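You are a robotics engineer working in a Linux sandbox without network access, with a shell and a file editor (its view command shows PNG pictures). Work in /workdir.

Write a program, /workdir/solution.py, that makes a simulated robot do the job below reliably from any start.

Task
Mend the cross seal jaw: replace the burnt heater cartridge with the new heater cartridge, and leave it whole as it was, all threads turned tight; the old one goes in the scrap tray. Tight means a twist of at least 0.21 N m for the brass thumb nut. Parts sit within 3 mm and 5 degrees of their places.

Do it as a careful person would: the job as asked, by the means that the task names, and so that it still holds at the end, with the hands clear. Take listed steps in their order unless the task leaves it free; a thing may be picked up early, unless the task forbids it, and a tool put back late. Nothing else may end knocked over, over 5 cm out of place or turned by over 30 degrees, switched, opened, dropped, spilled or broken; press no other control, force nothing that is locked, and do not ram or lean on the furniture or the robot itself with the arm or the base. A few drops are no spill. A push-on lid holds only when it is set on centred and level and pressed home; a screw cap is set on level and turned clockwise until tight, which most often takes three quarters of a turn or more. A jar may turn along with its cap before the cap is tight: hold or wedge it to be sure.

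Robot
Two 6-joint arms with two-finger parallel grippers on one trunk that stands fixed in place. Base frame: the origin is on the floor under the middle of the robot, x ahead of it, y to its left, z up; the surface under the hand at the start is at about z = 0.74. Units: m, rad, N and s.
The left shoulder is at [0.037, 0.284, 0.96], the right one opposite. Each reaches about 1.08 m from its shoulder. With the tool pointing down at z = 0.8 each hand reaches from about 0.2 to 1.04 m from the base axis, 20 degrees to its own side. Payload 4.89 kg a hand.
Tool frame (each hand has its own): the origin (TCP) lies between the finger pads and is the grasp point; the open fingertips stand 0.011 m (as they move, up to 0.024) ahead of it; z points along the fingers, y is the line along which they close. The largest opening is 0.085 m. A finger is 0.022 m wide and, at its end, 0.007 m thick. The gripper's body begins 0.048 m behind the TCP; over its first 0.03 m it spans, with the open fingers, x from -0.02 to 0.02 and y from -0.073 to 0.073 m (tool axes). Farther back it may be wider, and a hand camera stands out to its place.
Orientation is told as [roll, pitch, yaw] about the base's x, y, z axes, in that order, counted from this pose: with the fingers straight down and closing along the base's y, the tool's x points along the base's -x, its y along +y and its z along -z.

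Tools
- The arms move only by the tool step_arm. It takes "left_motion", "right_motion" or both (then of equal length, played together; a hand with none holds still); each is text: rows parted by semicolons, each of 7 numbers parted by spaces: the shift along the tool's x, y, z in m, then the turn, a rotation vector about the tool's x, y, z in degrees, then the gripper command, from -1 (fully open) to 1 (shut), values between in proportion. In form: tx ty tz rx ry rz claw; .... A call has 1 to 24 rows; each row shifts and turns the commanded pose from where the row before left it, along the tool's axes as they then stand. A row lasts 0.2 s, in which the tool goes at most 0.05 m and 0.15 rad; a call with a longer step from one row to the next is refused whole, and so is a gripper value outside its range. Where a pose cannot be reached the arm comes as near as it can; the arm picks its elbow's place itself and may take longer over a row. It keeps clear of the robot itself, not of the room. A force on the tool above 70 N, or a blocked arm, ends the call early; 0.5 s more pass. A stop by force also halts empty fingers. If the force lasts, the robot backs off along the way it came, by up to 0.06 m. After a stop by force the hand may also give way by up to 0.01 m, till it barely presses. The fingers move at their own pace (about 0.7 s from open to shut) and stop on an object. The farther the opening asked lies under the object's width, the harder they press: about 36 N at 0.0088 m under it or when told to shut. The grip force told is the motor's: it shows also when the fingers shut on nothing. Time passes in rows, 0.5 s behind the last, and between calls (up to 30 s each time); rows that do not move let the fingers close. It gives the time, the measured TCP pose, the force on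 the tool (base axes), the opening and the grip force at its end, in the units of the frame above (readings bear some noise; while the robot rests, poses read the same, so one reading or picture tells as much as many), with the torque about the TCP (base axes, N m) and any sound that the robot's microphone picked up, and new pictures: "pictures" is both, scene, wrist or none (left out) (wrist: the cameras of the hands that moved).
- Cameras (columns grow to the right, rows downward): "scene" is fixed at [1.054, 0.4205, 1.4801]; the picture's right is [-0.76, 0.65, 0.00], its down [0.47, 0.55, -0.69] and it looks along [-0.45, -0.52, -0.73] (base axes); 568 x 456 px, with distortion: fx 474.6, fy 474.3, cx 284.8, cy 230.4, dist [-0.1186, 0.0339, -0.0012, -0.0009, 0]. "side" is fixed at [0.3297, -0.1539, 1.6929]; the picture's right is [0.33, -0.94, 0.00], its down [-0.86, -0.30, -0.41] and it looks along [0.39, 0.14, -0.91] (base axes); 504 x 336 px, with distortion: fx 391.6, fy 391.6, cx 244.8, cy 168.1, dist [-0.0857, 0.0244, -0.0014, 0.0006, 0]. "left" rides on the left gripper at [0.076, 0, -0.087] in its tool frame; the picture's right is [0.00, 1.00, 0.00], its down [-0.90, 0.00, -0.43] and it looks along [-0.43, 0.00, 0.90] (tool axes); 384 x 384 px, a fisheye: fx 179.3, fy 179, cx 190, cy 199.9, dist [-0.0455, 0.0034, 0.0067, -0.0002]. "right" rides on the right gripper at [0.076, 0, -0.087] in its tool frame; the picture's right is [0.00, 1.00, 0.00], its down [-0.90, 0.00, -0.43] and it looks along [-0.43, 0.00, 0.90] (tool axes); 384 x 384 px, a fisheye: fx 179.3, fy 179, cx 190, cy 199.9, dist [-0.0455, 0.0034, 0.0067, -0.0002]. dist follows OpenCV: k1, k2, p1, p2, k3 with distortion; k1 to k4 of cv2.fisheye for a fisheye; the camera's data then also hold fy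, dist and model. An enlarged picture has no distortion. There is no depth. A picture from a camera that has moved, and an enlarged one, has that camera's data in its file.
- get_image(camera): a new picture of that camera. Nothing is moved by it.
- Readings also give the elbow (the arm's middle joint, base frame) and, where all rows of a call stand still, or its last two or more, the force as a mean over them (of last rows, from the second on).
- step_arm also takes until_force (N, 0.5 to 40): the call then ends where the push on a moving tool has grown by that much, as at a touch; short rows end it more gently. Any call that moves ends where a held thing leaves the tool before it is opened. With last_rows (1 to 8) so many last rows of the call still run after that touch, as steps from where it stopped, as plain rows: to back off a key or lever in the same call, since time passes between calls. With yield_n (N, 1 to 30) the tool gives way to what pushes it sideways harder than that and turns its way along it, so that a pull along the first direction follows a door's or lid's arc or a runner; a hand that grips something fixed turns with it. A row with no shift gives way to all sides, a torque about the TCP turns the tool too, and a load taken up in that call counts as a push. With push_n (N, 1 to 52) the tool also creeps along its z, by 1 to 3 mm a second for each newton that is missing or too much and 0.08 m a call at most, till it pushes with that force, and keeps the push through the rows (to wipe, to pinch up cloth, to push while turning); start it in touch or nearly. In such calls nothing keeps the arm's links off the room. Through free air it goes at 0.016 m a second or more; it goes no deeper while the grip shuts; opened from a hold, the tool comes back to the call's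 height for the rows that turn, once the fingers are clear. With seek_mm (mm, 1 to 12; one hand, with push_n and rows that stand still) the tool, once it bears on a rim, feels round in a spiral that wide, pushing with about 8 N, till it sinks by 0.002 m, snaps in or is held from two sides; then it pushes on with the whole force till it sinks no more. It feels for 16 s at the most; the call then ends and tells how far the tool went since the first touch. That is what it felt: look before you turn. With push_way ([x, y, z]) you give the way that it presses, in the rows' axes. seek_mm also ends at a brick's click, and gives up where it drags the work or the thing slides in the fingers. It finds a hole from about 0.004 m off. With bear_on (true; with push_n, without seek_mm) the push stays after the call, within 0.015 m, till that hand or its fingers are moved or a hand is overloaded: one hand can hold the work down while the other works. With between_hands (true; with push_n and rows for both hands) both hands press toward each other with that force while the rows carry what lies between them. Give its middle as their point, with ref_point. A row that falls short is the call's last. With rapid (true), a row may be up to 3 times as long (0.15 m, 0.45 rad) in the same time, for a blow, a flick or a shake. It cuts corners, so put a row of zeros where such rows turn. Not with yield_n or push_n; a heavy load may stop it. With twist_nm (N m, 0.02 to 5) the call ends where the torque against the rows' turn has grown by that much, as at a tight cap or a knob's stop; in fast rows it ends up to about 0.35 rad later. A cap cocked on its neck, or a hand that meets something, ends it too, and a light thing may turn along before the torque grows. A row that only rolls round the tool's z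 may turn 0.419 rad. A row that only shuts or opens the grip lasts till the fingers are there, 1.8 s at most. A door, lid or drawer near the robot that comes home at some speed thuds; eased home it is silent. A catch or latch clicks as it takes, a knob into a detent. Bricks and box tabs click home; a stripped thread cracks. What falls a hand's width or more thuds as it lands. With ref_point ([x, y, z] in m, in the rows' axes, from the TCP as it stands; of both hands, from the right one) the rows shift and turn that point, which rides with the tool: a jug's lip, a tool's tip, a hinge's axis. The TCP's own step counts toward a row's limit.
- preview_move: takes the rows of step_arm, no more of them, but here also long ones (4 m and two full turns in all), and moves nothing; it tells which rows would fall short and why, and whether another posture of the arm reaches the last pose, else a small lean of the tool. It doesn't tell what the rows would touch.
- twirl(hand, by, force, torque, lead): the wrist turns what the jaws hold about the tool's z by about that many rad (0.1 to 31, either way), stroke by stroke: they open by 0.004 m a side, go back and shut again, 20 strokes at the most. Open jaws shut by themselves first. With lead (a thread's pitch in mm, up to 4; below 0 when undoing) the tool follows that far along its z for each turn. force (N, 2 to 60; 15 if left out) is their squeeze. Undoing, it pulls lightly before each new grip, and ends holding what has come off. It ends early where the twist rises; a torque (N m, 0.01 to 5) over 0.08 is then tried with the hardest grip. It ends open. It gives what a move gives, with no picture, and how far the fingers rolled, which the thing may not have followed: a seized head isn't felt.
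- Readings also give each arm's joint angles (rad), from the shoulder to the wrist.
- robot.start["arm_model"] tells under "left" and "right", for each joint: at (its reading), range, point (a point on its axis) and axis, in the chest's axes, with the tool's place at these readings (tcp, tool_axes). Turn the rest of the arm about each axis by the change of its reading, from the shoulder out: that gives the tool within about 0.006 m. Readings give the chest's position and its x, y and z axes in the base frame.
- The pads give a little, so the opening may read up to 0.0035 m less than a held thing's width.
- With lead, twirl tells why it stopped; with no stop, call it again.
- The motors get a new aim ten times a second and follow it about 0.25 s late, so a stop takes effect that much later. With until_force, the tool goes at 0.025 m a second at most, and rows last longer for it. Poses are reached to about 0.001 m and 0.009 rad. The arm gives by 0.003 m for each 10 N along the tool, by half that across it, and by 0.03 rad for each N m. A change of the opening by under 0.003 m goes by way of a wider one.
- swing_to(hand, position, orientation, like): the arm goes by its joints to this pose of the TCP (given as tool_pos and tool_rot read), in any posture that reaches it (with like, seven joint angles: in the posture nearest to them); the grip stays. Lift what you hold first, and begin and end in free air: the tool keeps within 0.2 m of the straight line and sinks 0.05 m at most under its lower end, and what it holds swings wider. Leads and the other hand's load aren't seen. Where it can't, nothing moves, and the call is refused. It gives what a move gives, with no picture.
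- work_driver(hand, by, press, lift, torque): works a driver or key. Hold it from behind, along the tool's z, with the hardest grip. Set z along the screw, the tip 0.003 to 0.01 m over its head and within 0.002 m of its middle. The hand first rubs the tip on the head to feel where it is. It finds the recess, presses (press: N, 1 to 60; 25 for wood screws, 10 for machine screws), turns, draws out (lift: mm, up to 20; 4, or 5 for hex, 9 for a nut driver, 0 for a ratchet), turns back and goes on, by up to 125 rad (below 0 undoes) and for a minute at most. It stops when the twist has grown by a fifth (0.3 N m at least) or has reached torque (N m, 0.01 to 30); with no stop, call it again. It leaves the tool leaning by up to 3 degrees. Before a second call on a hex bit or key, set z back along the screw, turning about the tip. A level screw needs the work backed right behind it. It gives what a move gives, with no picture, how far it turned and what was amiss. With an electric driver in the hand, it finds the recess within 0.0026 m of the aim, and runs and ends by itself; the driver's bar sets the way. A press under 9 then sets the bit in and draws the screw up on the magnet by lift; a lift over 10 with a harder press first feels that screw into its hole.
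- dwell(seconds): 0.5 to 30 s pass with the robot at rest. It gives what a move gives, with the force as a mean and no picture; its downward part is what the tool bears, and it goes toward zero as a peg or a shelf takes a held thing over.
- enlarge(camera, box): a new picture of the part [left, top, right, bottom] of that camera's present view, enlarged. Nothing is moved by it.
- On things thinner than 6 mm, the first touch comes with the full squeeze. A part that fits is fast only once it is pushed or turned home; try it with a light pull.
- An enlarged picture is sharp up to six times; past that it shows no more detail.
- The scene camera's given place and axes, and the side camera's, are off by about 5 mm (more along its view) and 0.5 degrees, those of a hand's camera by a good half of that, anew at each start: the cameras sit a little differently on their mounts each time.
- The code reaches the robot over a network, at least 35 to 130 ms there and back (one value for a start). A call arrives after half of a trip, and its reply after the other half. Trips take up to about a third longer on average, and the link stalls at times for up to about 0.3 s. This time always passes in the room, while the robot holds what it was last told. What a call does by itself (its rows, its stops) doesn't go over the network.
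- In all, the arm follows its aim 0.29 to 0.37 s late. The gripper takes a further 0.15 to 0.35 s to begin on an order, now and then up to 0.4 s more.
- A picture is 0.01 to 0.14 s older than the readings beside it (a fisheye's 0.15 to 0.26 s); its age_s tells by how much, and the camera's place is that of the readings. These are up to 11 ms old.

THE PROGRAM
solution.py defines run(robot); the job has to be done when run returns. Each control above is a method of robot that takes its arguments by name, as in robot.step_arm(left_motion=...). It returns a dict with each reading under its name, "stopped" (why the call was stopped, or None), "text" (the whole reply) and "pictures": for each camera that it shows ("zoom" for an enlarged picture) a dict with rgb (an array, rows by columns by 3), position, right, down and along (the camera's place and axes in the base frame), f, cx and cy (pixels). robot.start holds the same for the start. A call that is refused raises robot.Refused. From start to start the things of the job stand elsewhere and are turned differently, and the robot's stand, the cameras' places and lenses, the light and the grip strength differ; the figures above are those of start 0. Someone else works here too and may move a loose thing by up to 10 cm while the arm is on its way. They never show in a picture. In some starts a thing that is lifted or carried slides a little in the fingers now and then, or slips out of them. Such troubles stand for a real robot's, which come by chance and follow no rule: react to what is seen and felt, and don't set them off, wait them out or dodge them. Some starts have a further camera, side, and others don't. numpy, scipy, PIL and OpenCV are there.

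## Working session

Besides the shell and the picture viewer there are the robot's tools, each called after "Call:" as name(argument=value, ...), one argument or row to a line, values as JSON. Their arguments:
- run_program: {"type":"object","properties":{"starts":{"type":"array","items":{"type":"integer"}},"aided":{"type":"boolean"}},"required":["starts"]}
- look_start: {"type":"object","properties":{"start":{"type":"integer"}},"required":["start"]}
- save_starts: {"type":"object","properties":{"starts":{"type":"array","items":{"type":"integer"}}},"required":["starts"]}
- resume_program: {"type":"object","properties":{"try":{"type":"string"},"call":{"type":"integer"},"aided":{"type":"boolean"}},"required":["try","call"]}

Start 0 reads:
t: 0.0
left_tool_pos: [0.5206, 0.2073, 1.0264]
left_tool_rot: [0.0, 0.0, 0.0]
left_ft_force: [0.2, -0.2, 0.1]
left_torque: [0.0, 0.02, -0.01]
left_width: 0.0852
left_grip_force: 0.1
left_joint angles: [0.166, 0.035, 0.0, 1.836, 1.873, 1.571, 0.164]
left_elbow: [0.0755, 0.4091, 1.3822]
right_tool_pos: [0.5452, -0.2801, 1.0249]
right_tool_rot: [0.0, 0.0, 0.0]
right_ft_force: [0.5, 0.0, -0.3]
right_torque: [0.02, 0.01, 0.02]
right_width: 0.0856
right_grip_force: 0.0
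right_joint angles: [0.012, 0.031, 0.0, 1.845, 1.876, 1.571, 0.012]
right_elbow: [0.071, -0.4131, 1.3859]
chest position: [0.0, -0.0, 0.96]
chest axes: [[1.0, -0.0002, 0.0], [0.0002, 1.0, 0.0], [0.0, 0.0, 1.0]]
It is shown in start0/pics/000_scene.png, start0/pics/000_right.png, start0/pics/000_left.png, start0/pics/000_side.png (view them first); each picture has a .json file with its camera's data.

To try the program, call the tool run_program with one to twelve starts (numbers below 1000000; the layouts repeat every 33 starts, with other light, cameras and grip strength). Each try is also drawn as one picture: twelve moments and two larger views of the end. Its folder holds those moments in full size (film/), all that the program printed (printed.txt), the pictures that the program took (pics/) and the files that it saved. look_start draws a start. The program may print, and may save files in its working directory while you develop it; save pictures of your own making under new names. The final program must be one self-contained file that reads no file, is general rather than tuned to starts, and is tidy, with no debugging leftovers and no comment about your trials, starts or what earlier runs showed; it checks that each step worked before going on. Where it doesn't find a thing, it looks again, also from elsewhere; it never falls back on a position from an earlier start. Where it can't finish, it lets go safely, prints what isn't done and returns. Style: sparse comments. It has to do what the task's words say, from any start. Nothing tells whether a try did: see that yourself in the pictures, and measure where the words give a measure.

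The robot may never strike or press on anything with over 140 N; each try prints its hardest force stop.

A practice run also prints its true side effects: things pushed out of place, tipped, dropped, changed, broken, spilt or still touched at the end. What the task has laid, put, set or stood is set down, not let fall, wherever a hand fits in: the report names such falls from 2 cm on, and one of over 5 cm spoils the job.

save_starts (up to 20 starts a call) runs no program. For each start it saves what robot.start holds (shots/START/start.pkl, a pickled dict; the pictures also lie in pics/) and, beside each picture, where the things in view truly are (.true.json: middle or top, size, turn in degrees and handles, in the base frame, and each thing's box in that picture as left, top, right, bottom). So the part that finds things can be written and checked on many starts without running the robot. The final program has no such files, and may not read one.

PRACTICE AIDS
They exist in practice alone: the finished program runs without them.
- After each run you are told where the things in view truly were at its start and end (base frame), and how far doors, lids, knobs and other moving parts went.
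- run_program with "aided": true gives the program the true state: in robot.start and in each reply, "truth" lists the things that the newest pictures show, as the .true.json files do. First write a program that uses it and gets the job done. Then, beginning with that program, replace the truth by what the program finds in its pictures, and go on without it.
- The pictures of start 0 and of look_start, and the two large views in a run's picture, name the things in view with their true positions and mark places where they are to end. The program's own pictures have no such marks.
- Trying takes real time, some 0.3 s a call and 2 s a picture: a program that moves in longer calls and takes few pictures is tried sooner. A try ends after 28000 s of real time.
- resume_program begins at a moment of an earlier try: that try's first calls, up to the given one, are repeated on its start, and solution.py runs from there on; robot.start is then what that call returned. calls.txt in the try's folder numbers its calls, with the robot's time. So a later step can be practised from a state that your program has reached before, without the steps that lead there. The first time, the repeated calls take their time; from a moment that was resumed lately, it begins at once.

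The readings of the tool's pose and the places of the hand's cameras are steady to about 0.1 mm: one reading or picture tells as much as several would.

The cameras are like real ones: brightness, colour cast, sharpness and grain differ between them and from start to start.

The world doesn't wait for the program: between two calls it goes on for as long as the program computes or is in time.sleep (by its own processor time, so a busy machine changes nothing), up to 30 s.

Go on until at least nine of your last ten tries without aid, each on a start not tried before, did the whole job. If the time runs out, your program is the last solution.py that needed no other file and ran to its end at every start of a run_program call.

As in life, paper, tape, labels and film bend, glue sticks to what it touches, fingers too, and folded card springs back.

```bash
cd /workdir; ls -laR . | head -60; nproc; free -g; python3 -V; pip list 2>/dev/null
```

```text
.:
total 16
drwxr-xr-x  4 agent agent 4096 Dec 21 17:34 .
drwxr-xr-x 22 root  root  4096 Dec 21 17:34 ..
drwxr-xr-x  2 agent agent 4096 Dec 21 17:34 pics
drwxr-xr-x  3 agent agent 4096 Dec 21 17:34 start0

./pics:
total 8
drwxr-xr-x 2 agent agent 4096 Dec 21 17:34 .
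drwxr-xr-x 4 agent agent 4096 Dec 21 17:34 ..

./start0:
total 12
drwxr-xr-x 3 agent agent 4096 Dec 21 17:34 .
drwxr-xr-x 4 agent agent 4096 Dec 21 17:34 ..
drwxr-xr-x 2 agent agent 4096 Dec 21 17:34 pics

./start0/pics:
total 956
drwxr-xr-x 2 agent agent   4096 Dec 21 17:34 .
drwxr-xr-x 3 agent agent   4096 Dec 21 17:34 ..
-rw-r--r-- 1 agent agent    272 Jan  1  1970 000_left.json
-rw-r--r-- 1 agent agent 187332 Jan  1  1970 000_left.png
-rw-r--r-- 1 agent agent    274 Jan  1  1970 000_right.json
-rw-r--r-- 1 agent agent 176621 Jan  1  1970 000_right.png
-rw-r--r-- 1 agent agent    273 Jan  1  1970 000_scene.json
-rw-r--r-- 1 agent agent 341282 Jan  1  1970 000_scene.png
-rw-r--r-- 1 agent agent    277 Jan  1  1970 000_side.json
-rw-r--r-- 1 agent agent 240269 Jan  1  1970 000_side.png
2
               total        used        free      shared  buff/cache   available
Mem:               3           0           3           0           0           3
Swap:              0           0           0
Python 3.13.15
```

View /workdir/start0/pics/000_scene.png

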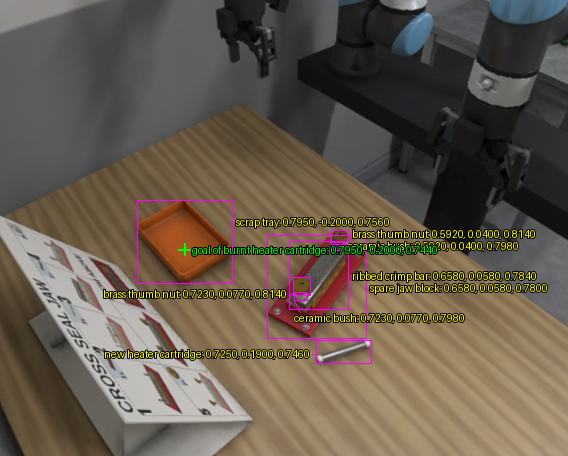

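View /workdir/start0/pics/000_right.png

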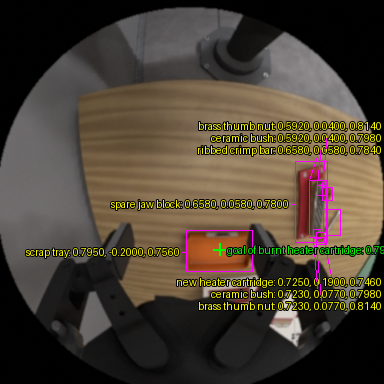

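View /workdir/start0/pics/000_left.png

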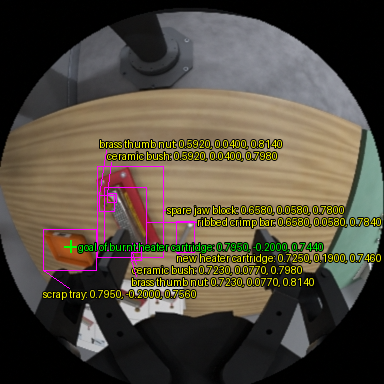

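View /workdir/start0/pics/000_side.png

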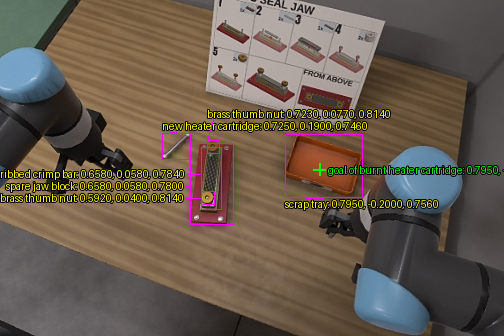

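Call:
save_starts(
  starts=[0,1,2,3,4,5,6,7,8,9,10,11,12,13,14,15,16,17,18,19],
)

```text
shots/0: start.pkl, pics/000_scene.true.json, pics/000_right.true.json, pics/000_left.true.json, pics/000_side.true.json
shots/1: start.pkl, pics/000_scene.true.json, pics/000_right.true.json, pics/000_left.true.json, pics/000_side.true.json
shots/2: start.pkl, pics/000_scene.true.json, pics/000_right.true.json, pics/000_left.true.json, pics/000_side.true.json
shots/3: start.pkl, pics/000_scene.true.json, pics/000_right.true.json, pics/000_left.true.json, pics/000_side.true.json
shots/4: start.pkl, pics/000_scene.true.json, pics/000_right.true.json, pics/000_left.true.json, pics/000_side.true.json
shots/5: start.pkl, pics/000_scene.true.json, pics/000_right.true.json, pics/000_left.true.json, pics/000_side.true.json
shots/6: start.pkl, pics/000_scene.true.json, pics/000_right.true.json, pics/000_left.true.json, pics/000_side.true.json
shots/7: start.pkl, pics/000_scene.true.json, pics/000_right.true.json, pics/000_left.true.json, pics/000_side.true.json
shots/8: start.pkl, pics/000_scene.true.json, pics/000_right.true.json, pics/000_left.true.json, pics/000_side.true.json
shots/9: start.pkl, pics/000_scene.true.json, pics/000_right.true.json, pics/000_left.true.json, pics/000_side.true.json
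shots/10: start.pkl, pics/000_scene.true.json, pics/000_right.true.json, pics/000_left.true.json, pics/000_side.true.json
shots/11: start.pkl, pics/000_scene.true.json, pics/000_right.true.json, pics/000_left.true.json, pics/000_side.true.json
shots/12: start.pkl, pics/000_scene.true.json, pics/000_right.true.json, pics/000_left.true.json, pics/000_side.true.json
shots/13: start.pkl, pics/000_scene.true.json, pics/000_right.true.json, pics/000_left.true.json, pics/000_side.true.json
shots/14: start.pkl, pics/000_scene.true.json, pics/000_right.true.json, pics/000_left.true.json, pics/000_side.true.json
shots/15: start.pkl, pics/000_scene.true.json, pics/000_right.true.json, pics/000_left.true.json, pics/000_side.true.json
shots/16: start.pkl, pics/000_scene.true.json, pics/000_right.true.json, pics/000_left.true.json, pics/000_side.true.json
shots/17: start.pkl, pics/000_scene.true.json, pics/000_right.true.json, pics/000_left.true.json, pics/000_side.true.json
shots/18: start.pkl, pics/000_scene.true.json, pics/000_right.true.json, pics/000_left.true.json, pics/000_side.true.json
shots/19: start.pkl, pics/000_scene.true.json, pics/000_right.true.json, pics/000_left.true.json, pics/000_side.true.json
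```

```bash
cd /workdir; cat start0/pics/*.json; ls -R shots | head -40; python3 -c "
import numpy, scipy, cv2, PIL; print(numpy.__version__, scipy.__version__, cv2.__version__, PIL.__version__)"; python3 -c "import matplotlib"; python3 -c "import torch"; python3 -c "import sklearn"; which gcc g++ cc
```

```text
{"position": [0.4437, 0.2069, 1.113], "right": [-0.0004, 1.0, 0.0013], "down": [0.9034, -0.0001, 0.4289], "along": [0.4289, 0.0013, -0.9034], "f": 179.3, "cx": 190.0, "cy": 199.9, "fy": 179.0, "dist": [-0.0455, 0.0034, 0.0067, -0.0002], "model": "fisheye", "age_s": 0.224}{"position": [0.4686, -0.2806, 1.1122], "right": [-0.0003, 1.0, 0.0012], "down": [0.9035, -0.0003, 0.4285], "along": [0.4285, 0.0012, -0.9035], "f": 179.3, "cx": 190.0, "cy": 199.9, "fy": 179.0, "dist": [-0.0455, 0.0034, 0.0067, -0.0002], "model": "fisheye", "age_s": 0.177}{"position": [1.054, 0.4205, 1.4801], "right": [-0.759, 0.651, 0.0], "down": [0.4735, 0.552, -0.6864], "along": [-0.4468, -0.521, -0.7273], "f": 474.6, "cx": 284.8, "cy": 230.4, "fy": 474.3, "dist": [-0.1186, 0.0339, -0.0012, -0.0009, 0], "model": "radial", "age_s": 0.041}{"position": [0.3297, -0.1539, 1.6929], "right": [0.3337, -0.9427, 0.0], "down": [-0.8602, -0.3045, -0.409], "along": [0.3855, 0.1365, -0.9125], "f": 391.6, "cx": 244.8, "cy": 168.1, "fy": 391.6, "dist": [-0.0857, 0.0244, -0.0014, 0.0006, 0], "model": "radial", "age_s": 0.035}shots:
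0
1
10
11
12
13
14
15
16
17
18
19
2
3
4
5
6
7
8
9

shots/0:
pics
start.pkl

shots/0/pics:
000_left.json
000_left.png
000_left.true.json
000_right.json
000_right.png
000_right.true.json
000_scene.json
000_scene.png
000_scene.true.json
000_side.json
000_side.png
000_side.true.json

2.3.5 1.16.1 4.12.0 12.3.0Traceback (most recent call last):
  File "<string>", line 1, in <module>
    import matplotlib
ModuleNotFoundError: No module named 'matplotlib'
Traceback (most recent call last):
  File "<string>", line 1, in <module>
    import torch
ModuleNotFoundError: No module named 'torch'
Traceback (most recent call last):
  File "<string>", line 1, in <module>
    import sklearn
ModuleNotFoundError: No module named 'sklearn'
which: no gcc in (/usr/local/sbin:/usr/local/bin:/usr/sbin:/usr/bin:/sbin:/bin)
which: no g++ in (/usr/local/sbin:/usr/local/bin:/usr/sbin:/usr/bin:/sbin:/bin)
which: no cc in (/usr/local/sbin:/usr/local/bin:/usr/sbin:/usr/bin:/sbin:/bin)
```

```bash
cd /workdir; cat shots/0/pics/000_scene.true.json; echo; python3 -c "
import pickle, numpy as np
s=pickle.load(open('shots/0/start.pkl','rb'))
def show(d,ind=0):
    for k,v in d.items():
        if isinstance(v,dict): print(' '*ind+k); show(v,ind+2)
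        elif isinstance(v,np.ndarray): print(' '*ind+k, v.shape, v if v.size<20 else '')
        else: print(' '*ind+k, repr(v))
show(s)
"
```

```text
{"time_s": 0.0, "things": [{"name": "spare jaw block", "centre": [0.658, 0.058, 0.78], "size": [0.22, 0.09, 0.08], "yaw": -164.0, "tilt": 0, "foot_top_z": [0.74, 0.82], "box": [267, 235, 366, 338]}, {"name": "new heater cartridge", "centre": [0.725, 0.19, 0.746], "size": [0.1, 0.012, 0.012], "yaw": -22.0, "tilt": 0, "foot_top_z": [0.74, 0.752], "box": [316, 340, 371, 363]}, {"name": "ribbed crimp bar", "centre": [0.658, 0.058, 0.784], "size": [0.16, 0.034, 0.017], "yaw": -164.0, "tilt": 0, "foot_top_z": [0.776, 0.793], "box": [289, 241, 348, 309]}, {"name": "ceramic bush", "centre": [0.723, 0.077, 0.798], "size": [0.022, 0.022, 0.016], "yaw": -164.0, "tilt": 0, "foot_top_z": [0.79, 0.806], "box": [294, 292, 307, 300]}, {"name": "ceramic bush", "centre": [0.592, 0.04, 0.798], "size": [0.022, 0.022, 0.016], "yaw": -164.0, "tilt": 0, "foot_top_z": [0.79, 0.806], "box": [333, 242, 344, 250]}, {"name": "brass thumb nut", "centre": [0.723, 0.077, 0.814], "size": [0.03, 0.03, 0.017], "yaw": -164.0, "tilt": 0, "foot_top_z": [0.806, 0.823], "box": [293, 277, 310, 295]}, {"name": "brass thumb nut", "centre": [0.592, 0.04, 0.814], "size": [0.03, 0.03, 0.017], "yaw": -164.0, "tilt": 0, "foot_top_z": [0.806, 0.823], "box": [331, 230, 348, 244]}, {"name": "scrap tray", "top": [0.795, -0.2, 0.744], "size": [0.172, 0.112], "yaw": -90.0}, {"name": "scrap tray", "centre": [0.795, -0.2, 0.756], "size": [0.18, 0.12, 0.032], "yaw": -90.0, "tilt": 0, "foot_top_z": [0.74, 0.772], "box": [137, 200, 232, 283]}]}
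stopped None
text 't: 0.0\nleft_tool_pos: [0.5206, 0.2073, 1.0264]\nleft_tool_rot: [0.0, 0.0, 0.0]\nleft_ft_force: [0.2, -0.2, 0.1]\nleft_torque: [0.0, 0.02, -0.01]\nleft_width: 0.0852\nleft_grip_force: 0.1\nleft_joint angles: [0.166, 0.035, 0.0, 1.836, 1.873, 1.571, 0.164]\nleft_elbow: [0.0755, 0.4091, 1.3822]\nright_tool_pos: [0.5452, -0.2801, 1.0249]\nright_tool_rot: [0.0, 0.0, 0.0]\nright_ft_force: [0.5, 0.0, -0.3]\nright_torque: [0.02, 0.01, 0.02]\nright_width: 0.0856\nright_grip_force: 0.0\nright_joint angles: [0.012, 0.031, 0.0, 1.845, 1.876, 1.571, 0.012]\nright_elbow: [0.071, -0.4131, 1.3859]\nchest position: [0.0, -0.0, 0.96]\nchest axes: [[1.0, -0.0002, 0.0], [0.0002, 1.0, 0.0], [0.0, 0.0, 1.0]]'
t 0.0
left_tool_pos [0.5206, 0.2073, 1.0264]
left_tool_rot [0.0, 0.0, 0.0]
left_ft_force [0.2, -0.2, 0.1]
left_torque [0.0, 0.02, -0.01]
left_width 0.0852
left_grip_force 0.1
left_joint angles [0.166, 0.035, 0.0, 1.836, 1.873, 1.571, 0.164]
left_elbow [0.0755, 0.4091, 1.3822]
right_tool_pos [0.5452, -0.2801, 1.0249]
right_tool_rot [0.0, 0.0, 0.0]
right_ft_force [0.5, 0.0, -0.3]
right_torque [0.02, 0.01, 0.02]
right_width 0.0856
right_grip_force 0.0
right_joint angles [0.012, 0.031, 0.0, 1.845, 1.876, 1.571, 0.012]
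right_elbow [0.071, -0.4131, 1.3859]
chest position [0.0, -0.0, 0.96]
chest axes [[1.0, -0.0002, 0.0], [0.0002, 1.0, 0.0], [0.0, 0.0, 1.0]]
pictures
  scene
    position (3,) [1.054  0.4205 1.4801]
    right (3,) [-0.759  0.651  0.   ]
    down (3,) [ 0.4735  0.552  -0.6864]
    along (3,) [-0.4468 -0.521  -0.7273]
    f 474.6
    cx 284.8
    cy 230.4
    fy 474.3
    dist (5,) [-0.1186  0.0339 -0.0012 -0.0009  0.    ]
    model 'radial'
    age_s 0.041
    rgb (456, 568, 3) 
  right
    position (3,) [ 0.4686 -0.2806  1.1122]
    right (3,) [-3.0e-04  1.0e+00  1.2e-03]
    down (3,) [ 9.035e-01 -3.000e-04  4.285e-01]
    along (3,) [ 0.4285  0.0012 -0.9035]
    f 179.3
    cx 190.0
    cy 199.9
    fy 179.0
    dist (4,) [-0.0455  0.0034  0.0067 -0.0002]
    model 'fisheye'
    age_s 0.177
    rgb (384, 384, 3) 
  left
    position (3,) [0.4437 0.2069 1.113 ]
    right (3,) [-4.0e-04  1.0e+00  1.3e-03]
    down (3,) [ 9.034e-01 -1.000e-04  4.289e-01]
    along (3,) [ 0.4289  0.0013 -0.9034]
    f 179.3
    cx 190.0
    cy 199.9
    fy 179.0
    dist (4,) [-0.0455  0.0034  0.0067 -0.0002]
    model 'fisheye'
    age_s 0.224
    rgb (384, 384, 3) 
  side
    position (3,) [ 0.3297 -0.1539  1.6929]
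    right (3,) [ 0.3337 -0.9427  0.    ]
    down (3,) [-0.8602 -0.3045 -0.409 ]
    along (3,) [ 0.3855  0.1365 -0.9125]
    f 391.6
    cx 244.8
    cy 168.1
    fy 391.6
    dist (5,) [-0.0857  0.0244 -0.0014  0.0006  0.    ]
    model 'radial'
    age_s 0.035
    rgb (336, 504, 3) 
arm_model
  left
    at [0.16493, 0.03543, 0.0, 1.83678, 1.87221, 1.5708, 0.16476]
    range [[-2.96706, 2.96706], [-1.65806, 1.95477], [0.0, 0.0], [0.03491, 2.86234], [-1.15192, 4.76475], [-2.96706, 2.96706], [-3.05433, 3.05433]]
    point [[0.06, 0.42, 0.0], [0.0373, 0.2839, 0.0], [0.0373, 0.2839, 0.0], [0.0737, 0.4106, 0.4247], [0.443, 0.3492, 0.3084], [0.4221, 0.2239, 0.3084], [0.5208, 0.2075, 0.2084]]
    axis [[0.0, 0.0, -1.0], [0.1642, 0.9864, 0.0], [0.0, 0.0, 0.0], [0.1642, 0.9864, 0.0], [-0.1642, -0.9864, 0.0], [0.9864, -0.1642, 0.0001], [-0.0001, 0.0001, 1.0]]
    slides [False, False, False, False, False, False, False]
    tcp [0.5208, 0.2074, 0.0663]
    tool_axes [[-1.0, 0.0002, -0.0001], [0.0002, 1.0, -0.0001], [0.0001, -0.0001, -1.0]]
  right
    at [0.01239, 0.03089, 0.0, 1.84551, 1.87623, 1.5708, 0.01257]
    range [[-2.96706, 2.96706], [-1.65806, 1.95477], [0.0, 0.0], [0.03491, 2.86234], [-1.15192, 4.76475], [-2.96706, 2.96706], [-3.05433, 3.05433]]
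    point [[0.06, -0.42, 0.0], [0.0583, -0.282, 0.0], [0.0583, -0.282, 0.0], [0.073, -0.4128, 0.4248], [0.4468, -0.4082, 0.3069], [0.4453, -0.2812, 0.3069], [0.5452, -0.28, 0.2069]]
    axis [[0.0, 0.0, 1.0], [-0.0124, 0.9999, 0.0], [0.0, 0.0, 0.0], [-0.0124, 0.9999, 0.0], [0.0124, -0.9999, 0.0], [-0.9999, -0.0124, 0.0], [0.0, 0.0, -1.0]]
    slides [False, False, False, False, False, False, False]
    tcp [0.5452, -0.28, 0.0648]
    tool_axes [[-1.0, 0.0002, 0.0], [0.0002, 1.0, 0.0], [0.0, 0.0, -1.0]]
```

Call:
save_starts(
  starts=[20,21,22,23,24,25,26,27,28,29,30,31,32],
)

```text
shots/20: start.pkl, pics/000_scene.true.json, pics/000_right.true.json, pics/000_left.true.json, pics/000_side.true.json
shots/21: start.pkl, pics/000_scene.true.json, pics/000_right.true.json, pics/000_left.true.json, pics/000_side.true.json
shots/22: start.pkl, pics/000_scene.true.json, pics/000_right.true.json, pics/000_left.true.json, pics/000_side.true.json
shots/23: start.pkl, pics/000_scene.true.json, pics/000_right.true.json, pics/000_left.true.json, pics/000_side.true.json
shots/24: start.pkl, pics/000_scene.true.json, pics/000_right.true.json, pics/000_left.true.json, pics/000_side.true.json
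shots/25: start.pkl, pics/000_scene.true.json, pics/000_right.true.json, pics/000_left.true.json, pics/000_side.true.json
shots/26: start.pkl, pics/000_scene.true.json, pics/000_right.true.json, pics/000_left.true.json, pics/000_side.true.json
shots/27: start.pkl, pics/000_scene.true.json, pics/000_right.true.json, pics/000_left.true.json, pics/000_side.true.json
shots/28: start.pkl, pics/000_scene.true.json, pics/000_right.true.json, pics/000_left.true.json, pics/000_side.true.json
shots/29: start.pkl, pics/000_scene.true.json, pics/000_right.true.json, pics/000_left.true.json, pics/000_side.true.json
shots/30: start.pkl, pics/000_scene.true.json, pics/000_right.true.json, pics/000_left.true.json, pics/000_side.true.json
shots/31: start.pkl, pics/000_scene.true.json, pics/000_right.true.json, pics/000_left.true.json, pics/000_side.true.json
shots/32: start.pkl, pics/000_scene.true.json, pics/000_right.true.json, pics/000_left.true.json, pics/000_side.true.json
```

```bash
cd /workdir; mkdir -p dev view; cat > dev/list.py <<'E'
import json,glob,pickle,numpy as np
from PIL import Image, ImageDraw
for s in range(33):
    st=pickle.load(open(f'shots/{s}/start.pkl','rb'))
    th={}
    for f in glob.glob(f'shots/{s}/pics/*.true.json'):
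        for t in json.load(open(f))['things']:
            if 'centre' in t: th[(t['name'],tuple(t['centre']))]=t
    print(s, list(st['pictures']), st['left_tool_pos'], st['right_tool_pos'], st['chest position'], st['pictures']['scene']['position'], st['pictures']['scene']['rgb'].shape)
    for k,t in sorted(th.items()):
        if t['name'] in ('ceramic bush','brass thumb nut') : continue
        print('    ',t['name'],t['centre'],t['size'],t['yaw'],t['tilt'])
for b in range(0,33,12):
    W=Image.new('RGB',(4*500,3*400))
    for i,s in enumerate(range(b,min(33,b+12))):
        im=Image.open(f'shots/{s}/pics/000_scene.png').resize((500,400)); ImageDraw.Draw(im).text((5,5),str(s),fill=(255,255,0))
        W.paste(im,(i%4*500,i//4*400))
    W.save(f'view/scenes{b}.png')
E
python3 dev/list.py
```

```text
0 ['scene', 'right', 'left', 'side'] [0.5206, 0.2073, 1.0264] [0.5452, -0.2801, 1.0249] [0.0, -0.0, 0.96] [1.054  0.4205 1.4801] (456, 568, 3)
     new heater cartridge [0.725, 0.19, 0.746] [0.1, 0.012, 0.012] -22.0 0
     ribbed crimp bar [0.658, 0.058, 0.784] [0.16, 0.034, 0.017] -164.0 0
     scrap tray [0.795, -0.2, 0.756] [0.18, 0.12, 0.032] -90.0 0
     spare jaw block [0.658, 0.058, 0.78] [0.22, 0.09, 0.08] -164.0 0
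1 ['scene', 'right', 'left', 'side'] [0.5674, 0.2763, 1.0098] [0.5282, -0.1875, 1.0985] [-0.0001, -0.0, 0.9601] [0.5081 0.4553 1.582 ] (456, 568, 3)
     new heater cartridge [0.841, 0.251, 0.746] [0.1, 0.012, 0.012] 32.0 0
     ribbed crimp bar [0.878, 0.053, 0.784] [0.16, 0.034, 0.017] -88.0 0
     spare jaw block [0.878, 0.053, 0.78] [0.22, 0.09, 0.08] -88.0 0
2 ['scene', 'right', 'left', 'side'] [0.5339, 0.1704, 1.0532] [0.4947, -0.263, 1.058] [-0.0001, -0.0, 0.9597] [0.5249 0.4385 1.6025] (456, 568, 3)
     new heater cartridge [0.775, 0.228, 0.746] [0.1, 0.012, 0.012] 105.0 0
     ribbed crimp bar [0.871, -0.044, 0.784] [0.16, 0.034, 0.017] -131.0 0
     spare jaw block [0.871, -0.044, 0.78] [0.22, 0.09, 0.08] -131.0 0
3 ['scene', 'right', 'left', 'side'] [0.5161, 0.2187, 1.0788] [0.6234, -0.2474, 1.0768] [-0.0, -0.0001, 0.96] [0.5557 0.8568 1.7396] (456, 568, 3)
     new heater cartridge [0.582, 0.231, 0.746] [0.1, 0.012, 0.012] -167.0 0
     ribbed crimp bar [0.673, 0.019, 0.784] [0.16, 0.034, 0.017] -133.0 0
     scrap tray [0.795, -0.25, 0.756] [0.18, 0.12, 0.032] -90.0 0
     spare jaw block [0.673, 0.019, 0.78] [0.22, 0.09, 0.08] -133.0 0
4 ['scene', 'right', 'left', 'side'] [0.6157, 0.4086, 1.055] [0.5376, -0.159, 1.0939] [-0.0, 0.0001, 0.9601] [ 0.4645 -0.5691  1.3868] (456, 568, 3)
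     new heater cartridge [0.82, 0.045, 0.746] [0.1, 0.012, 0.012] 173.0 0
     ribbed crimp bar [0.904, 0.22, 0.784] [0.16, 0.034, 0.017] -113.0 0
     spare jaw block [0.904, 0.22, 0.78] [0.22, 0.09, 0.08] -113.0 0
5 ['scene', 'right', 'left', 'side'] [0.6786, 0.4095, 1.0312] [0.5892, -0.165, 1.007] [-0.0001, 0.0002, 0.96] [ 0.5433 -0.2912  1.5986] (456, 568, 3)
     jaw leaflet [0.983, 0.195, 0.873] [0.42, 0.193, 0.265] -75.0 0
     new heater cartridge [0.707, 0.447, 0.746] [0.1, 0.012, 0.012] 142.0 0
     ribbed crimp bar [0.708, 0.211, 0.784] [0.16, 0.034, 0.017] -45.0 0
     scrap tray [0.706, -0.039, 0.756] [0.18, 0.12, 0.032] 179.0 0
     spare jaw block [0.708, 0.211, 0.78] [0.22, 0.09, 0.08] -45.0 0
6 ['scene', 'right', 'left', 'side'] [0.5232, 0.2008, 1.0148] [0.6251, -0.3264, 1.0879] [-0.0001, 0.0001, 0.96] [0.3242 0.6503 1.9144] (456, 568, 3)
     new heater cartridge [0.847, 0.354, 0.746] [0.1, 0.012, 0.012] 88.0 0
     ribbed crimp bar [0.765, 0.068, 0.784] [0.16, 0.034, 0.017] -111.0 0
     scrap tray [0.745, -0.2, 0.756] [0.18, 0.12, 0.032] -90.0 0
     spare jaw block [0.765, 0.068, 0.78] [0.22, 0.09, 0.08] -111.0 0
7 ['scene', 'right', 'left', 'side'] [0.658, 0.2564, 1.0791] [0.5899, -0.2762, 1.0983] [-0.0002, -0.0001, 0.96] [0.6881 0.6254 1.5249] (456, 568, 3)
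     new heater cartridge [0.74, 0.071, 0.746] [0.1, 0.012, 0.012] 77.0 0
     ribbed crimp bar [0.876, 0.131, 0.784] [0.16, 0.034, 0.017] -84.0 0
     scrap tray [0.845, -0.2, 0.756] [0.18, 0.12, 0.032] -90.0 0
     spare jaw block [0.876, 0.131, 0.78] [0.22, 0.09, 0.08] -84.0 0
8 ['scene', 'right', 'left', 'side'] [0.6003, 0.3248, 1.0881] [0.6492, -0.2705, 1.0726] [0.0002, 0.0, 0.9599] [ 0.3692 -0.3851  1.6201] (456, 568, 3)
     new heater cartridge [0.761, 0.178, 0.746] [0.1, 0.012, 0.012] -93.0 0
     ribbed crimp bar [0.633, 0.138, 0.784] [0.16, 0.034, 0.017] -74.0 0
     scrap tray [0.745, -0.2, 0.756] [0.18, 0.12, 0.032] -90.0 0
     spare jaw block [0.633, 0.138, 0.78] [0.22, 0.09, 0.08] -74.0 0
9 ['scene', 'right', 'left', 'side'] [0.5026, 0.2482, 1.1084] [0.6148, -0.2194, 1.002] [0.0, -0.0001, 0.9598] [0.4949 0.6445 1.568 ] (456, 568, 3)
     new heater cartridge [0.87, 0.401, 0.746] [0.1, 0.012, 0.012] -29.0 0
     ribbed crimp bar [0.808, 0.164, 0.784] [0.16, 0.034, 0.017] -76.0 0
     scrap tray [0.845, -0.2, 0.756] [0.18, 0.12, 0.032] -90.0 0
     spare jaw block [0.808, 0.164, 0.78] [0.22, 0.09, 0.08] -76.0 0
10 ['scene', 'right', 'left', 'side'] [0.6487, 0.2587, 1.0636] [0.5369, -0.1604, 1.0893] [0.0, -0.0002, 0.9601] [ 0.5424 -0.4605  1.614 ] (456, 568, 3)
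     new heater cartridge [0.832, 0.206, 0.746] [0.1, 0.012, 0.012] 44.0 0
     ribbed crimp bar [0.711, 0.092, 0.784] [0.16, 0.034, 0.017] -96.0 0
     spare jaw block [0.711, 0.092, 0.78] [0.22, 0.09, 0.08] -96.0 0
11 ['scene', 'right', 'left', 'side'] [0.5708, 0.2368, 1.0474] [0.6413, -0.2145, 1.0427] [-0.0001, -0.0001, 0.96] [0.3134 0.8049 1.7575] (456, 568, 3)
     new heater cartridge [0.637, 0.045, 0.746] [0.1, 0.012, 0.012] -143.0 0
     ribbed crimp bar [0.793, 0.077, 0.784] [0.16, 0.034, 0.017] -73.0 0
     scrap tray [0.745, -0.2, 0.756] [0.18, 0.12, 0.032] -90.0 0
     spare jaw block [0.793, 0.077, 0.78] [0.22, 0.09, 0.08] -73.0 0
12 ['scene', 'right', 'left', 'side'] [0.6356, 0.3333, 1.0541] [0.6233, -0.2713, 1.0388] [-0.0, 0.0, 0.9599] [ 0.914  -0.4802  1.5527] (456, 568, 3)
     new heater cartridge [0.846, 0.16, 0.746] [0.1, 0.012, 0.012] 127.0 0
     ribbed crimp bar [0.603, 0.077, 0.784] [0.16, 0.034, 0.017] -65.0 0
     scrap tray [0.825, -0.02, 0.756] [0.18, 0.12, 0.032] 133.0 0
     spare jaw block [0.603, 0.077, 0.78] [0.22, 0.09, 0.08] -65.0 0
13 ['scene', 'right', 'left', 'side'] [0.5372, 0.1606, 1.0273] [0.6299, -0.3733, 1.0749] [0.0, 0.0, 0.9602] [0.516  0.5125 1.4917] (456, 568, 3)
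     new heater cartridge [0.865, 0.228, 0.746] [0.1, 0.012, 0.012] -69.0 0
     ribbed crimp bar [0.743, -0.024, 0.784] [0.16, 0.034, 0.017] -56.0 0
     scrap tray [0.845, -0.25, 0.756] [0.18, 0.12, 0.032] -90.0 0
     spare jaw block [0.743, -0.024, 0.78] [0.22, 0.09, 0.08] -56.0 0
14 ['scene', 'right', 'left', 'side'] [0.5448, 0.2436, 1.0043] [0.6819, -0.3388, 1.0021] [0.0, 0.0, 0.9601] [0.6931 0.7633 1.4025] (456, 568, 3)
     new heater cartridge [0.77, 0.116, 0.746] [0.1, 0.012, 0.012] -87.0 0
     ribbed crimp bar [0.854, 0.064, 0.784] [0.16, 0.034, 0.017] -90.0 0
     scrap tray [0.845, -0.2, 0.756] [0.18, 0.12, 0.032] -90.0 0
     spare jaw block [0.854, 0.064, 0.78] [0.22, 0.09, 0.08] -90.0 0
15 ['scene', 'right', 'left', 'side'] [0.6318, 0.2506, 1.0076] [0.6393, -0.2275, 1.0335] [0.0002, 0.0001, 0.9599] [0.5285 0.7246 1.7912] (456, 568, 3)
     new heater cartridge [0.937, 0.217, 0.746] [0.1, 0.012, 0.012] -101.0 0
     ribbed crimp bar [0.823, 0.143, 0.784] [0.16, 0.034, 0.017] -90.0 0
     scrap tray [0.895, -0.2, 0.756] [0.18, 0.12, 0.032] -90.0 0
     spare jaw block [0.823, 0.143, 0.78] [0.22, 0.09, 0.08] -90.0 0
16 ['scene', 'right', 'left', 'side'] [0.6296, 0.2989, 1.0632] [0.5512, -0.1025, 1.1097] [-0.0, -0.0002, 0.9602] [0.392  1.1669 2.0702] (456, 568, 3)
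     new heater cartridge [0.903, 0.134, 0.746] [0.1, 0.012, 0.012] 128.0 0
     ribbed crimp bar [0.723, 0.235, 0.784] [0.16, 0.034, 0.017] -65.0 0
     spare jaw block [0.723, 0.235, 0.78] [0.22, 0.09, 0.08] -65.0 0
17 ['scene', 'right', 'left', 'side'] [0.6025, 0.155, 1.0327] [0.6361, -0.2387, 1.066] [0.0, -0.0001, 0.9603] [0.4992 0.5627 1.5442] (456, 568, 3)
     new heater cartridge [0.934, 0.238, 0.746] [0.1, 0.012, 0.012] -141.0 0
     ribbed crimp bar [0.78, 0.026, 0.784] [0.16, 0.034, 0.017] -91.0 0
     scrap tray [0.895, -0.25, 0.756] [0.18, 0.12, 0.032] -90.0 0
     spare jaw block [0.78, 0.026, 0.78] [0.22, 0.09, 0.08] -91.0 0
18 ['scene', 'right', 'left', 'side'] [0.6395, 0.1845, 1.0801] [0.5963, -0.2948, 1.0641] [-0.0001, -0.0, 0.96] [0.4821 0.6168 1.3547] (456, 568, 3)
     new heater cartridge [0.772, 0.215, 0.746] [0.1, 0.012, 0.012] 7.0 0
     ribbed crimp bar [0.705, 0.037, 0.784] [0.16, 0.034, 0.017] -127.0 0
     scrap tray [0.745, -0.25, 0.756] [0.18, 0.12, 0.032] -90.0 0
     spare jaw block [0.705, 0.037, 0.78] [0.22, 0.09, 0.08] -127.0 0
19 ['scene', 'right', 'left', 'side'] [0.6146, 0.334, 1.1027] [0.6148, -0.1818, 1.0864] [-0.0002, 0.0001, 0.9599] [ 1.0613 -0.4664  1.5677] (456, 568, 3)
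     new heater cartridge [0.795, 0.34, 0.746] [0.1, 0.012, 0.012] 102.0 0
     ribbed crimp bar [0.795, 0.112, 0.784] [0.16, 0.034, 0.017] -46.0 0
     scrap tray [0.895, -0.2, 0.756] [0.18, 0.12, 0.032] -90.0 0
     spare jaw block [0.795, 0.112, 0.78] [0.22, 0.09, 0.08] -46.0 0
20 ['scene', 'right', 'left', 'side'] [0.5208, 0.2073, 1.0864] [0.5246, -0.1966, 1.0368] [0.0001, -0.0002, 0.9601] [0.4861 0.8355 1.7132] (456, 568, 3)
     new heater cartridge [0.646, 0.212, 0.746] [0.1, 0.012, 0.012] -1.0 0
     ribbed crimp bar [0.741, 0.053, 0.784] [0.16, 0.034, 0.017] -140.0 0
     scrap tray [0.718, -0.17, 0.756] [0.18, 0.12, 0.032] 11.0 0
     spare jaw block [0.741, 0.053, 0.78] [0.22, 0.09, 0.08] -140.0 0
21 ['scene', 'right', 'left', 'side'] [0.6465, 0.2283, 1.0868] [0.6559, -0.2909, 1.0575] [0.0001, -0.0, 0.9601] [1.0915 0.3115 1.5956] (456, 568, 3)
     new heater cartridge [0.911, 0.105, 0.746] [0.1, 0.012, 0.012] 137.0 0
     ribbed crimp bar [0.664, 0.045, 0.784] [0.16, 0.034, 0.017] -51.0 0
     scrap tray [0.845, -0.2, 0.756] [0.18, 0.12, 0.032] -90.0 0
     spare jaw block [0.664, 0.045, 0.78] [0.22, 0.09, 0.08] -51.0 0
22 ['scene', 'right', 'left', 'side'] [0.5349, 0.1675, 1.0932] [0.5283, -0.2896, 1.0162] [-0.0, -0.0002, 0.96] [0.518  0.5599 1.5664] (456, 568, 3)
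     new heater cartridge [0.848, 0.308, 0.746] [0.1, 0.012, 0.012] 61.0 0
     ribbed crimp bar [0.824, 0.068, 0.784] [0.16, 0.034, 0.017] -65.0 0
     scrap tray [0.845, -0.2, 0.756] [0.18, 0.12, 0.032] -90.0 0
     spare jaw block [0.824, 0.068, 0.78] [0.22, 0.09, 0.08] -65.0 0
23 ['scene', 'right', 'left', 'side'] [0.5547, 0.2303, 1.0184] [0.5538, -0.222, 1.0553] [0.0, 0.0001, 0.9599] [ 0.8412 -0.4448  1.5889] (456, 568, 3)
     new heater cartridge [0.69, 0.255, 0.746] [0.1, 0.012, 0.012] -131.0 0
     ribbed crimp bar [0.728, 0.046, 0.784] [0.16, 0.034, 0.017] -112.0 0
     scrap tray [0.745, -0.2, 0.756] [0.18, 0.12, 0.032] -90.0 0
     spare jaw block [0.728, 0.046, 0.78] [0.22, 0.09, 0.08] -112.0 0
24 ['scene', 'right', 'left', 'side'] [0.6457, 0.3285, 1.0423] [0.5424, -0.1415, 1.0817] [-0.0, 0.0, 0.9599] [0.6581 0.7847 1.3585] (456, 568, 3)
     new heater cartridge [0.644, 0.33, 0.746] [0.1, 0.012, 0.012] 110.0 0
     ribbed crimp bar [0.86, 0.137, 0.784] [0.16, 0.034, 0.017] -12.0 0
     spare jaw block [0.86, 0.137, 0.78] [0.22, 0.09, 0.08] -12.0 0
25 ['scene', 'right', 'left', 'side'] [0.6667, 0.1498, 1.0013] [0.649, -0.4188, 1.0987] [-0.0, 0.0, 0.96] [ 0.0039 -0.482   1.8422] (456, 568, 3)
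     jaw leaflet [0.99, -0.022, 0.873] [0.42, 0.193, 0.265] -106.0 0
     new heater cartridge [0.669, 0.268, 0.746] [0.1, 0.012, 0.012] -98.0 0
     ribbed crimp bar [0.644, 0.0, 0.784] [0.16, 0.034, 0.017] -37.0 0
     scrap tray [0.745, -0.25, 0.756] [0.18, 0.12, 0.032] -90.0 0
     spare jaw block [0.644, 0.0, 0.78] [0.22, 0.09, 0.08] -37.0 0
26 ['scene', 'right', 'left', 'side'] [0.6069, 0.3764, 1.0634] [0.6038, -0.1867, 1.0803] [0.0, -0.0001, 0.96] [0.5814 0.6913 1.4466] (456, 568, 3)
     new heater cartridge [0.85, 0.357, 0.746] [0.1, 0.012, 0.012] -159.0 0
     ribbed crimp bar [0.887, 0.198, 0.784] [0.16, 0.034, 0.017] -160.0 0
     scrap tray [0.895, -0.2, 0.756] [0.18, 0.12, 0.032] -90.0 0
     spare jaw block [0.887, 0.198, 0.78] [0.22, 0.09, 0.08] -160.0 0
27 ['scene', 'right', 'left', 'side'] [0.5169, 0.2168, 1.0284] [0.5182, -0.2131, 1.1056] [-0.0002, 0.0001, 0.96] [0.4937 0.6626 1.3351] (456, 568, 3)
     new heater cartridge [0.682, 0.239, 0.746] [0.1, 0.012, 0.012] 60.0 0
     ribbed crimp bar [0.812, 0.096, 0.784] [0.16, 0.034, 0.017] -104.0 0
     spare jaw block [0.812, 0.096, 0.78] [0.22, 0.09, 0.08] -104.0 0
28 ['scene', 'right', 'left', 'side'] [0.5604, 0.2946, 1.1036] [0.6053, -0.2052, 1.0616] [0.0001, 0.0, 0.9602] [0.5116 0.626  1.4493] (456, 568, 3)
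     new heater cartridge [0.725, 0.275, 0.746] [0.1, 0.012, 0.012] -167.0 0
     ribbed crimp bar [0.834, 0.125, 0.784] [0.16, 0.034, 0.017] -37.0 0
     scrap tray [0.845, -0.2, 0.756] [0.18, 0.12, 0.032] -90.0 0
     spare jaw block [0.834, 0.125, 0.78] [0.22, 0.09, 0.08] -37.0 0
29 ['scene', 'right', 'left', 'side'] [0.6284, 0.3338, 1.071] [0.6418, -0.1996, 1.0663] [0.0002, 0.0, 0.96] [ 0.6018 -0.4321  1.6263] (456, 568, 3)
     new heater cartridge [0.889, 0.33, 0.746] [0.1, 0.012, 0.012] 158.0 0
     ribbed crimp bar [0.857, 0.133, 0.784] [0.16, 0.034, 0.017] -136.0 0
     scrap tray [0.845, -0.2, 0.756] [0.18, 0.12, 0.032] -90.0 0
     spare jaw block [0.857, 0.133, 0.78] [0.22, 0.09, 0.08] -136.0 0
30 ['scene', 'right', 'left', 'side'] [0.6571, 0.2687, 1.0776] [0.6276, -0.3052, 1.065] [0.0001, -0.0001, 0.9601] [ 0.3416 -0.3314  1.6113] (456, 568, 3)
     new heater cartridge [0.789, 0.279, 0.746] [0.1, 0.012, 0.012] -133.0 0
     ribbed crimp bar [0.706, 0.063, 0.784] [0.16, 0.034, 0.017] -26.0 0
     scrap tray [0.845, -0.2, 0.756] [0.18, 0.12, 0.032] -90.0 0
     spare jaw block [0.706, 0.063, 0.78] [0.22, 0.09, 0.08] -26.0 0
31 ['scene', 'right', 'left', 'side'] [0.6527, 0.2056, 1.0646] [0.6269, -0.1972, 1.0717] [0.0, -0.0002, 0.9601] [0.4792 0.605  1.3559] (456, 568, 3)
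     new heater cartridge [0.811, 0.27, 0.746] [0.1, 0.012, 0.012] -170.0 0
     ribbed crimp bar [0.853, 0.09, 0.784] [0.16, 0.034, 0.017] -120.0 0
     scrap tray [0.845, -0.2, 0.756] [0.18, 0.12, 0.032] -90.0 0
     spare jaw block [0.853, 0.09, 0.78] [0.22, 0.09, 0.08] -120.0 0
32 ['scene', 'right', 'left', 'side'] [0.5922, 0.3155, 1.0878] [0.5322, -0.1758, 1.0423] [-0.0, 0.0, 0.9599] [0.2323 0.4415 1.5518] (456, 568, 3)
     new heater cartridge [0.522, 0.192, 0.746] [0.1, 0.012, 0.012] -58.0 0
     ribbed crimp bar [0.671, 0.079, 0.784] [0.16, 0.034, 0.017] -118.0 0
     scrap tray [0.745, -0.2, 0.756] [0.18, 0.12, 0.032] -90.0 0
     spare jaw block [0.671, 0.079, 0.78] [0.22, 0.09, 0.08] -118.0 0
```

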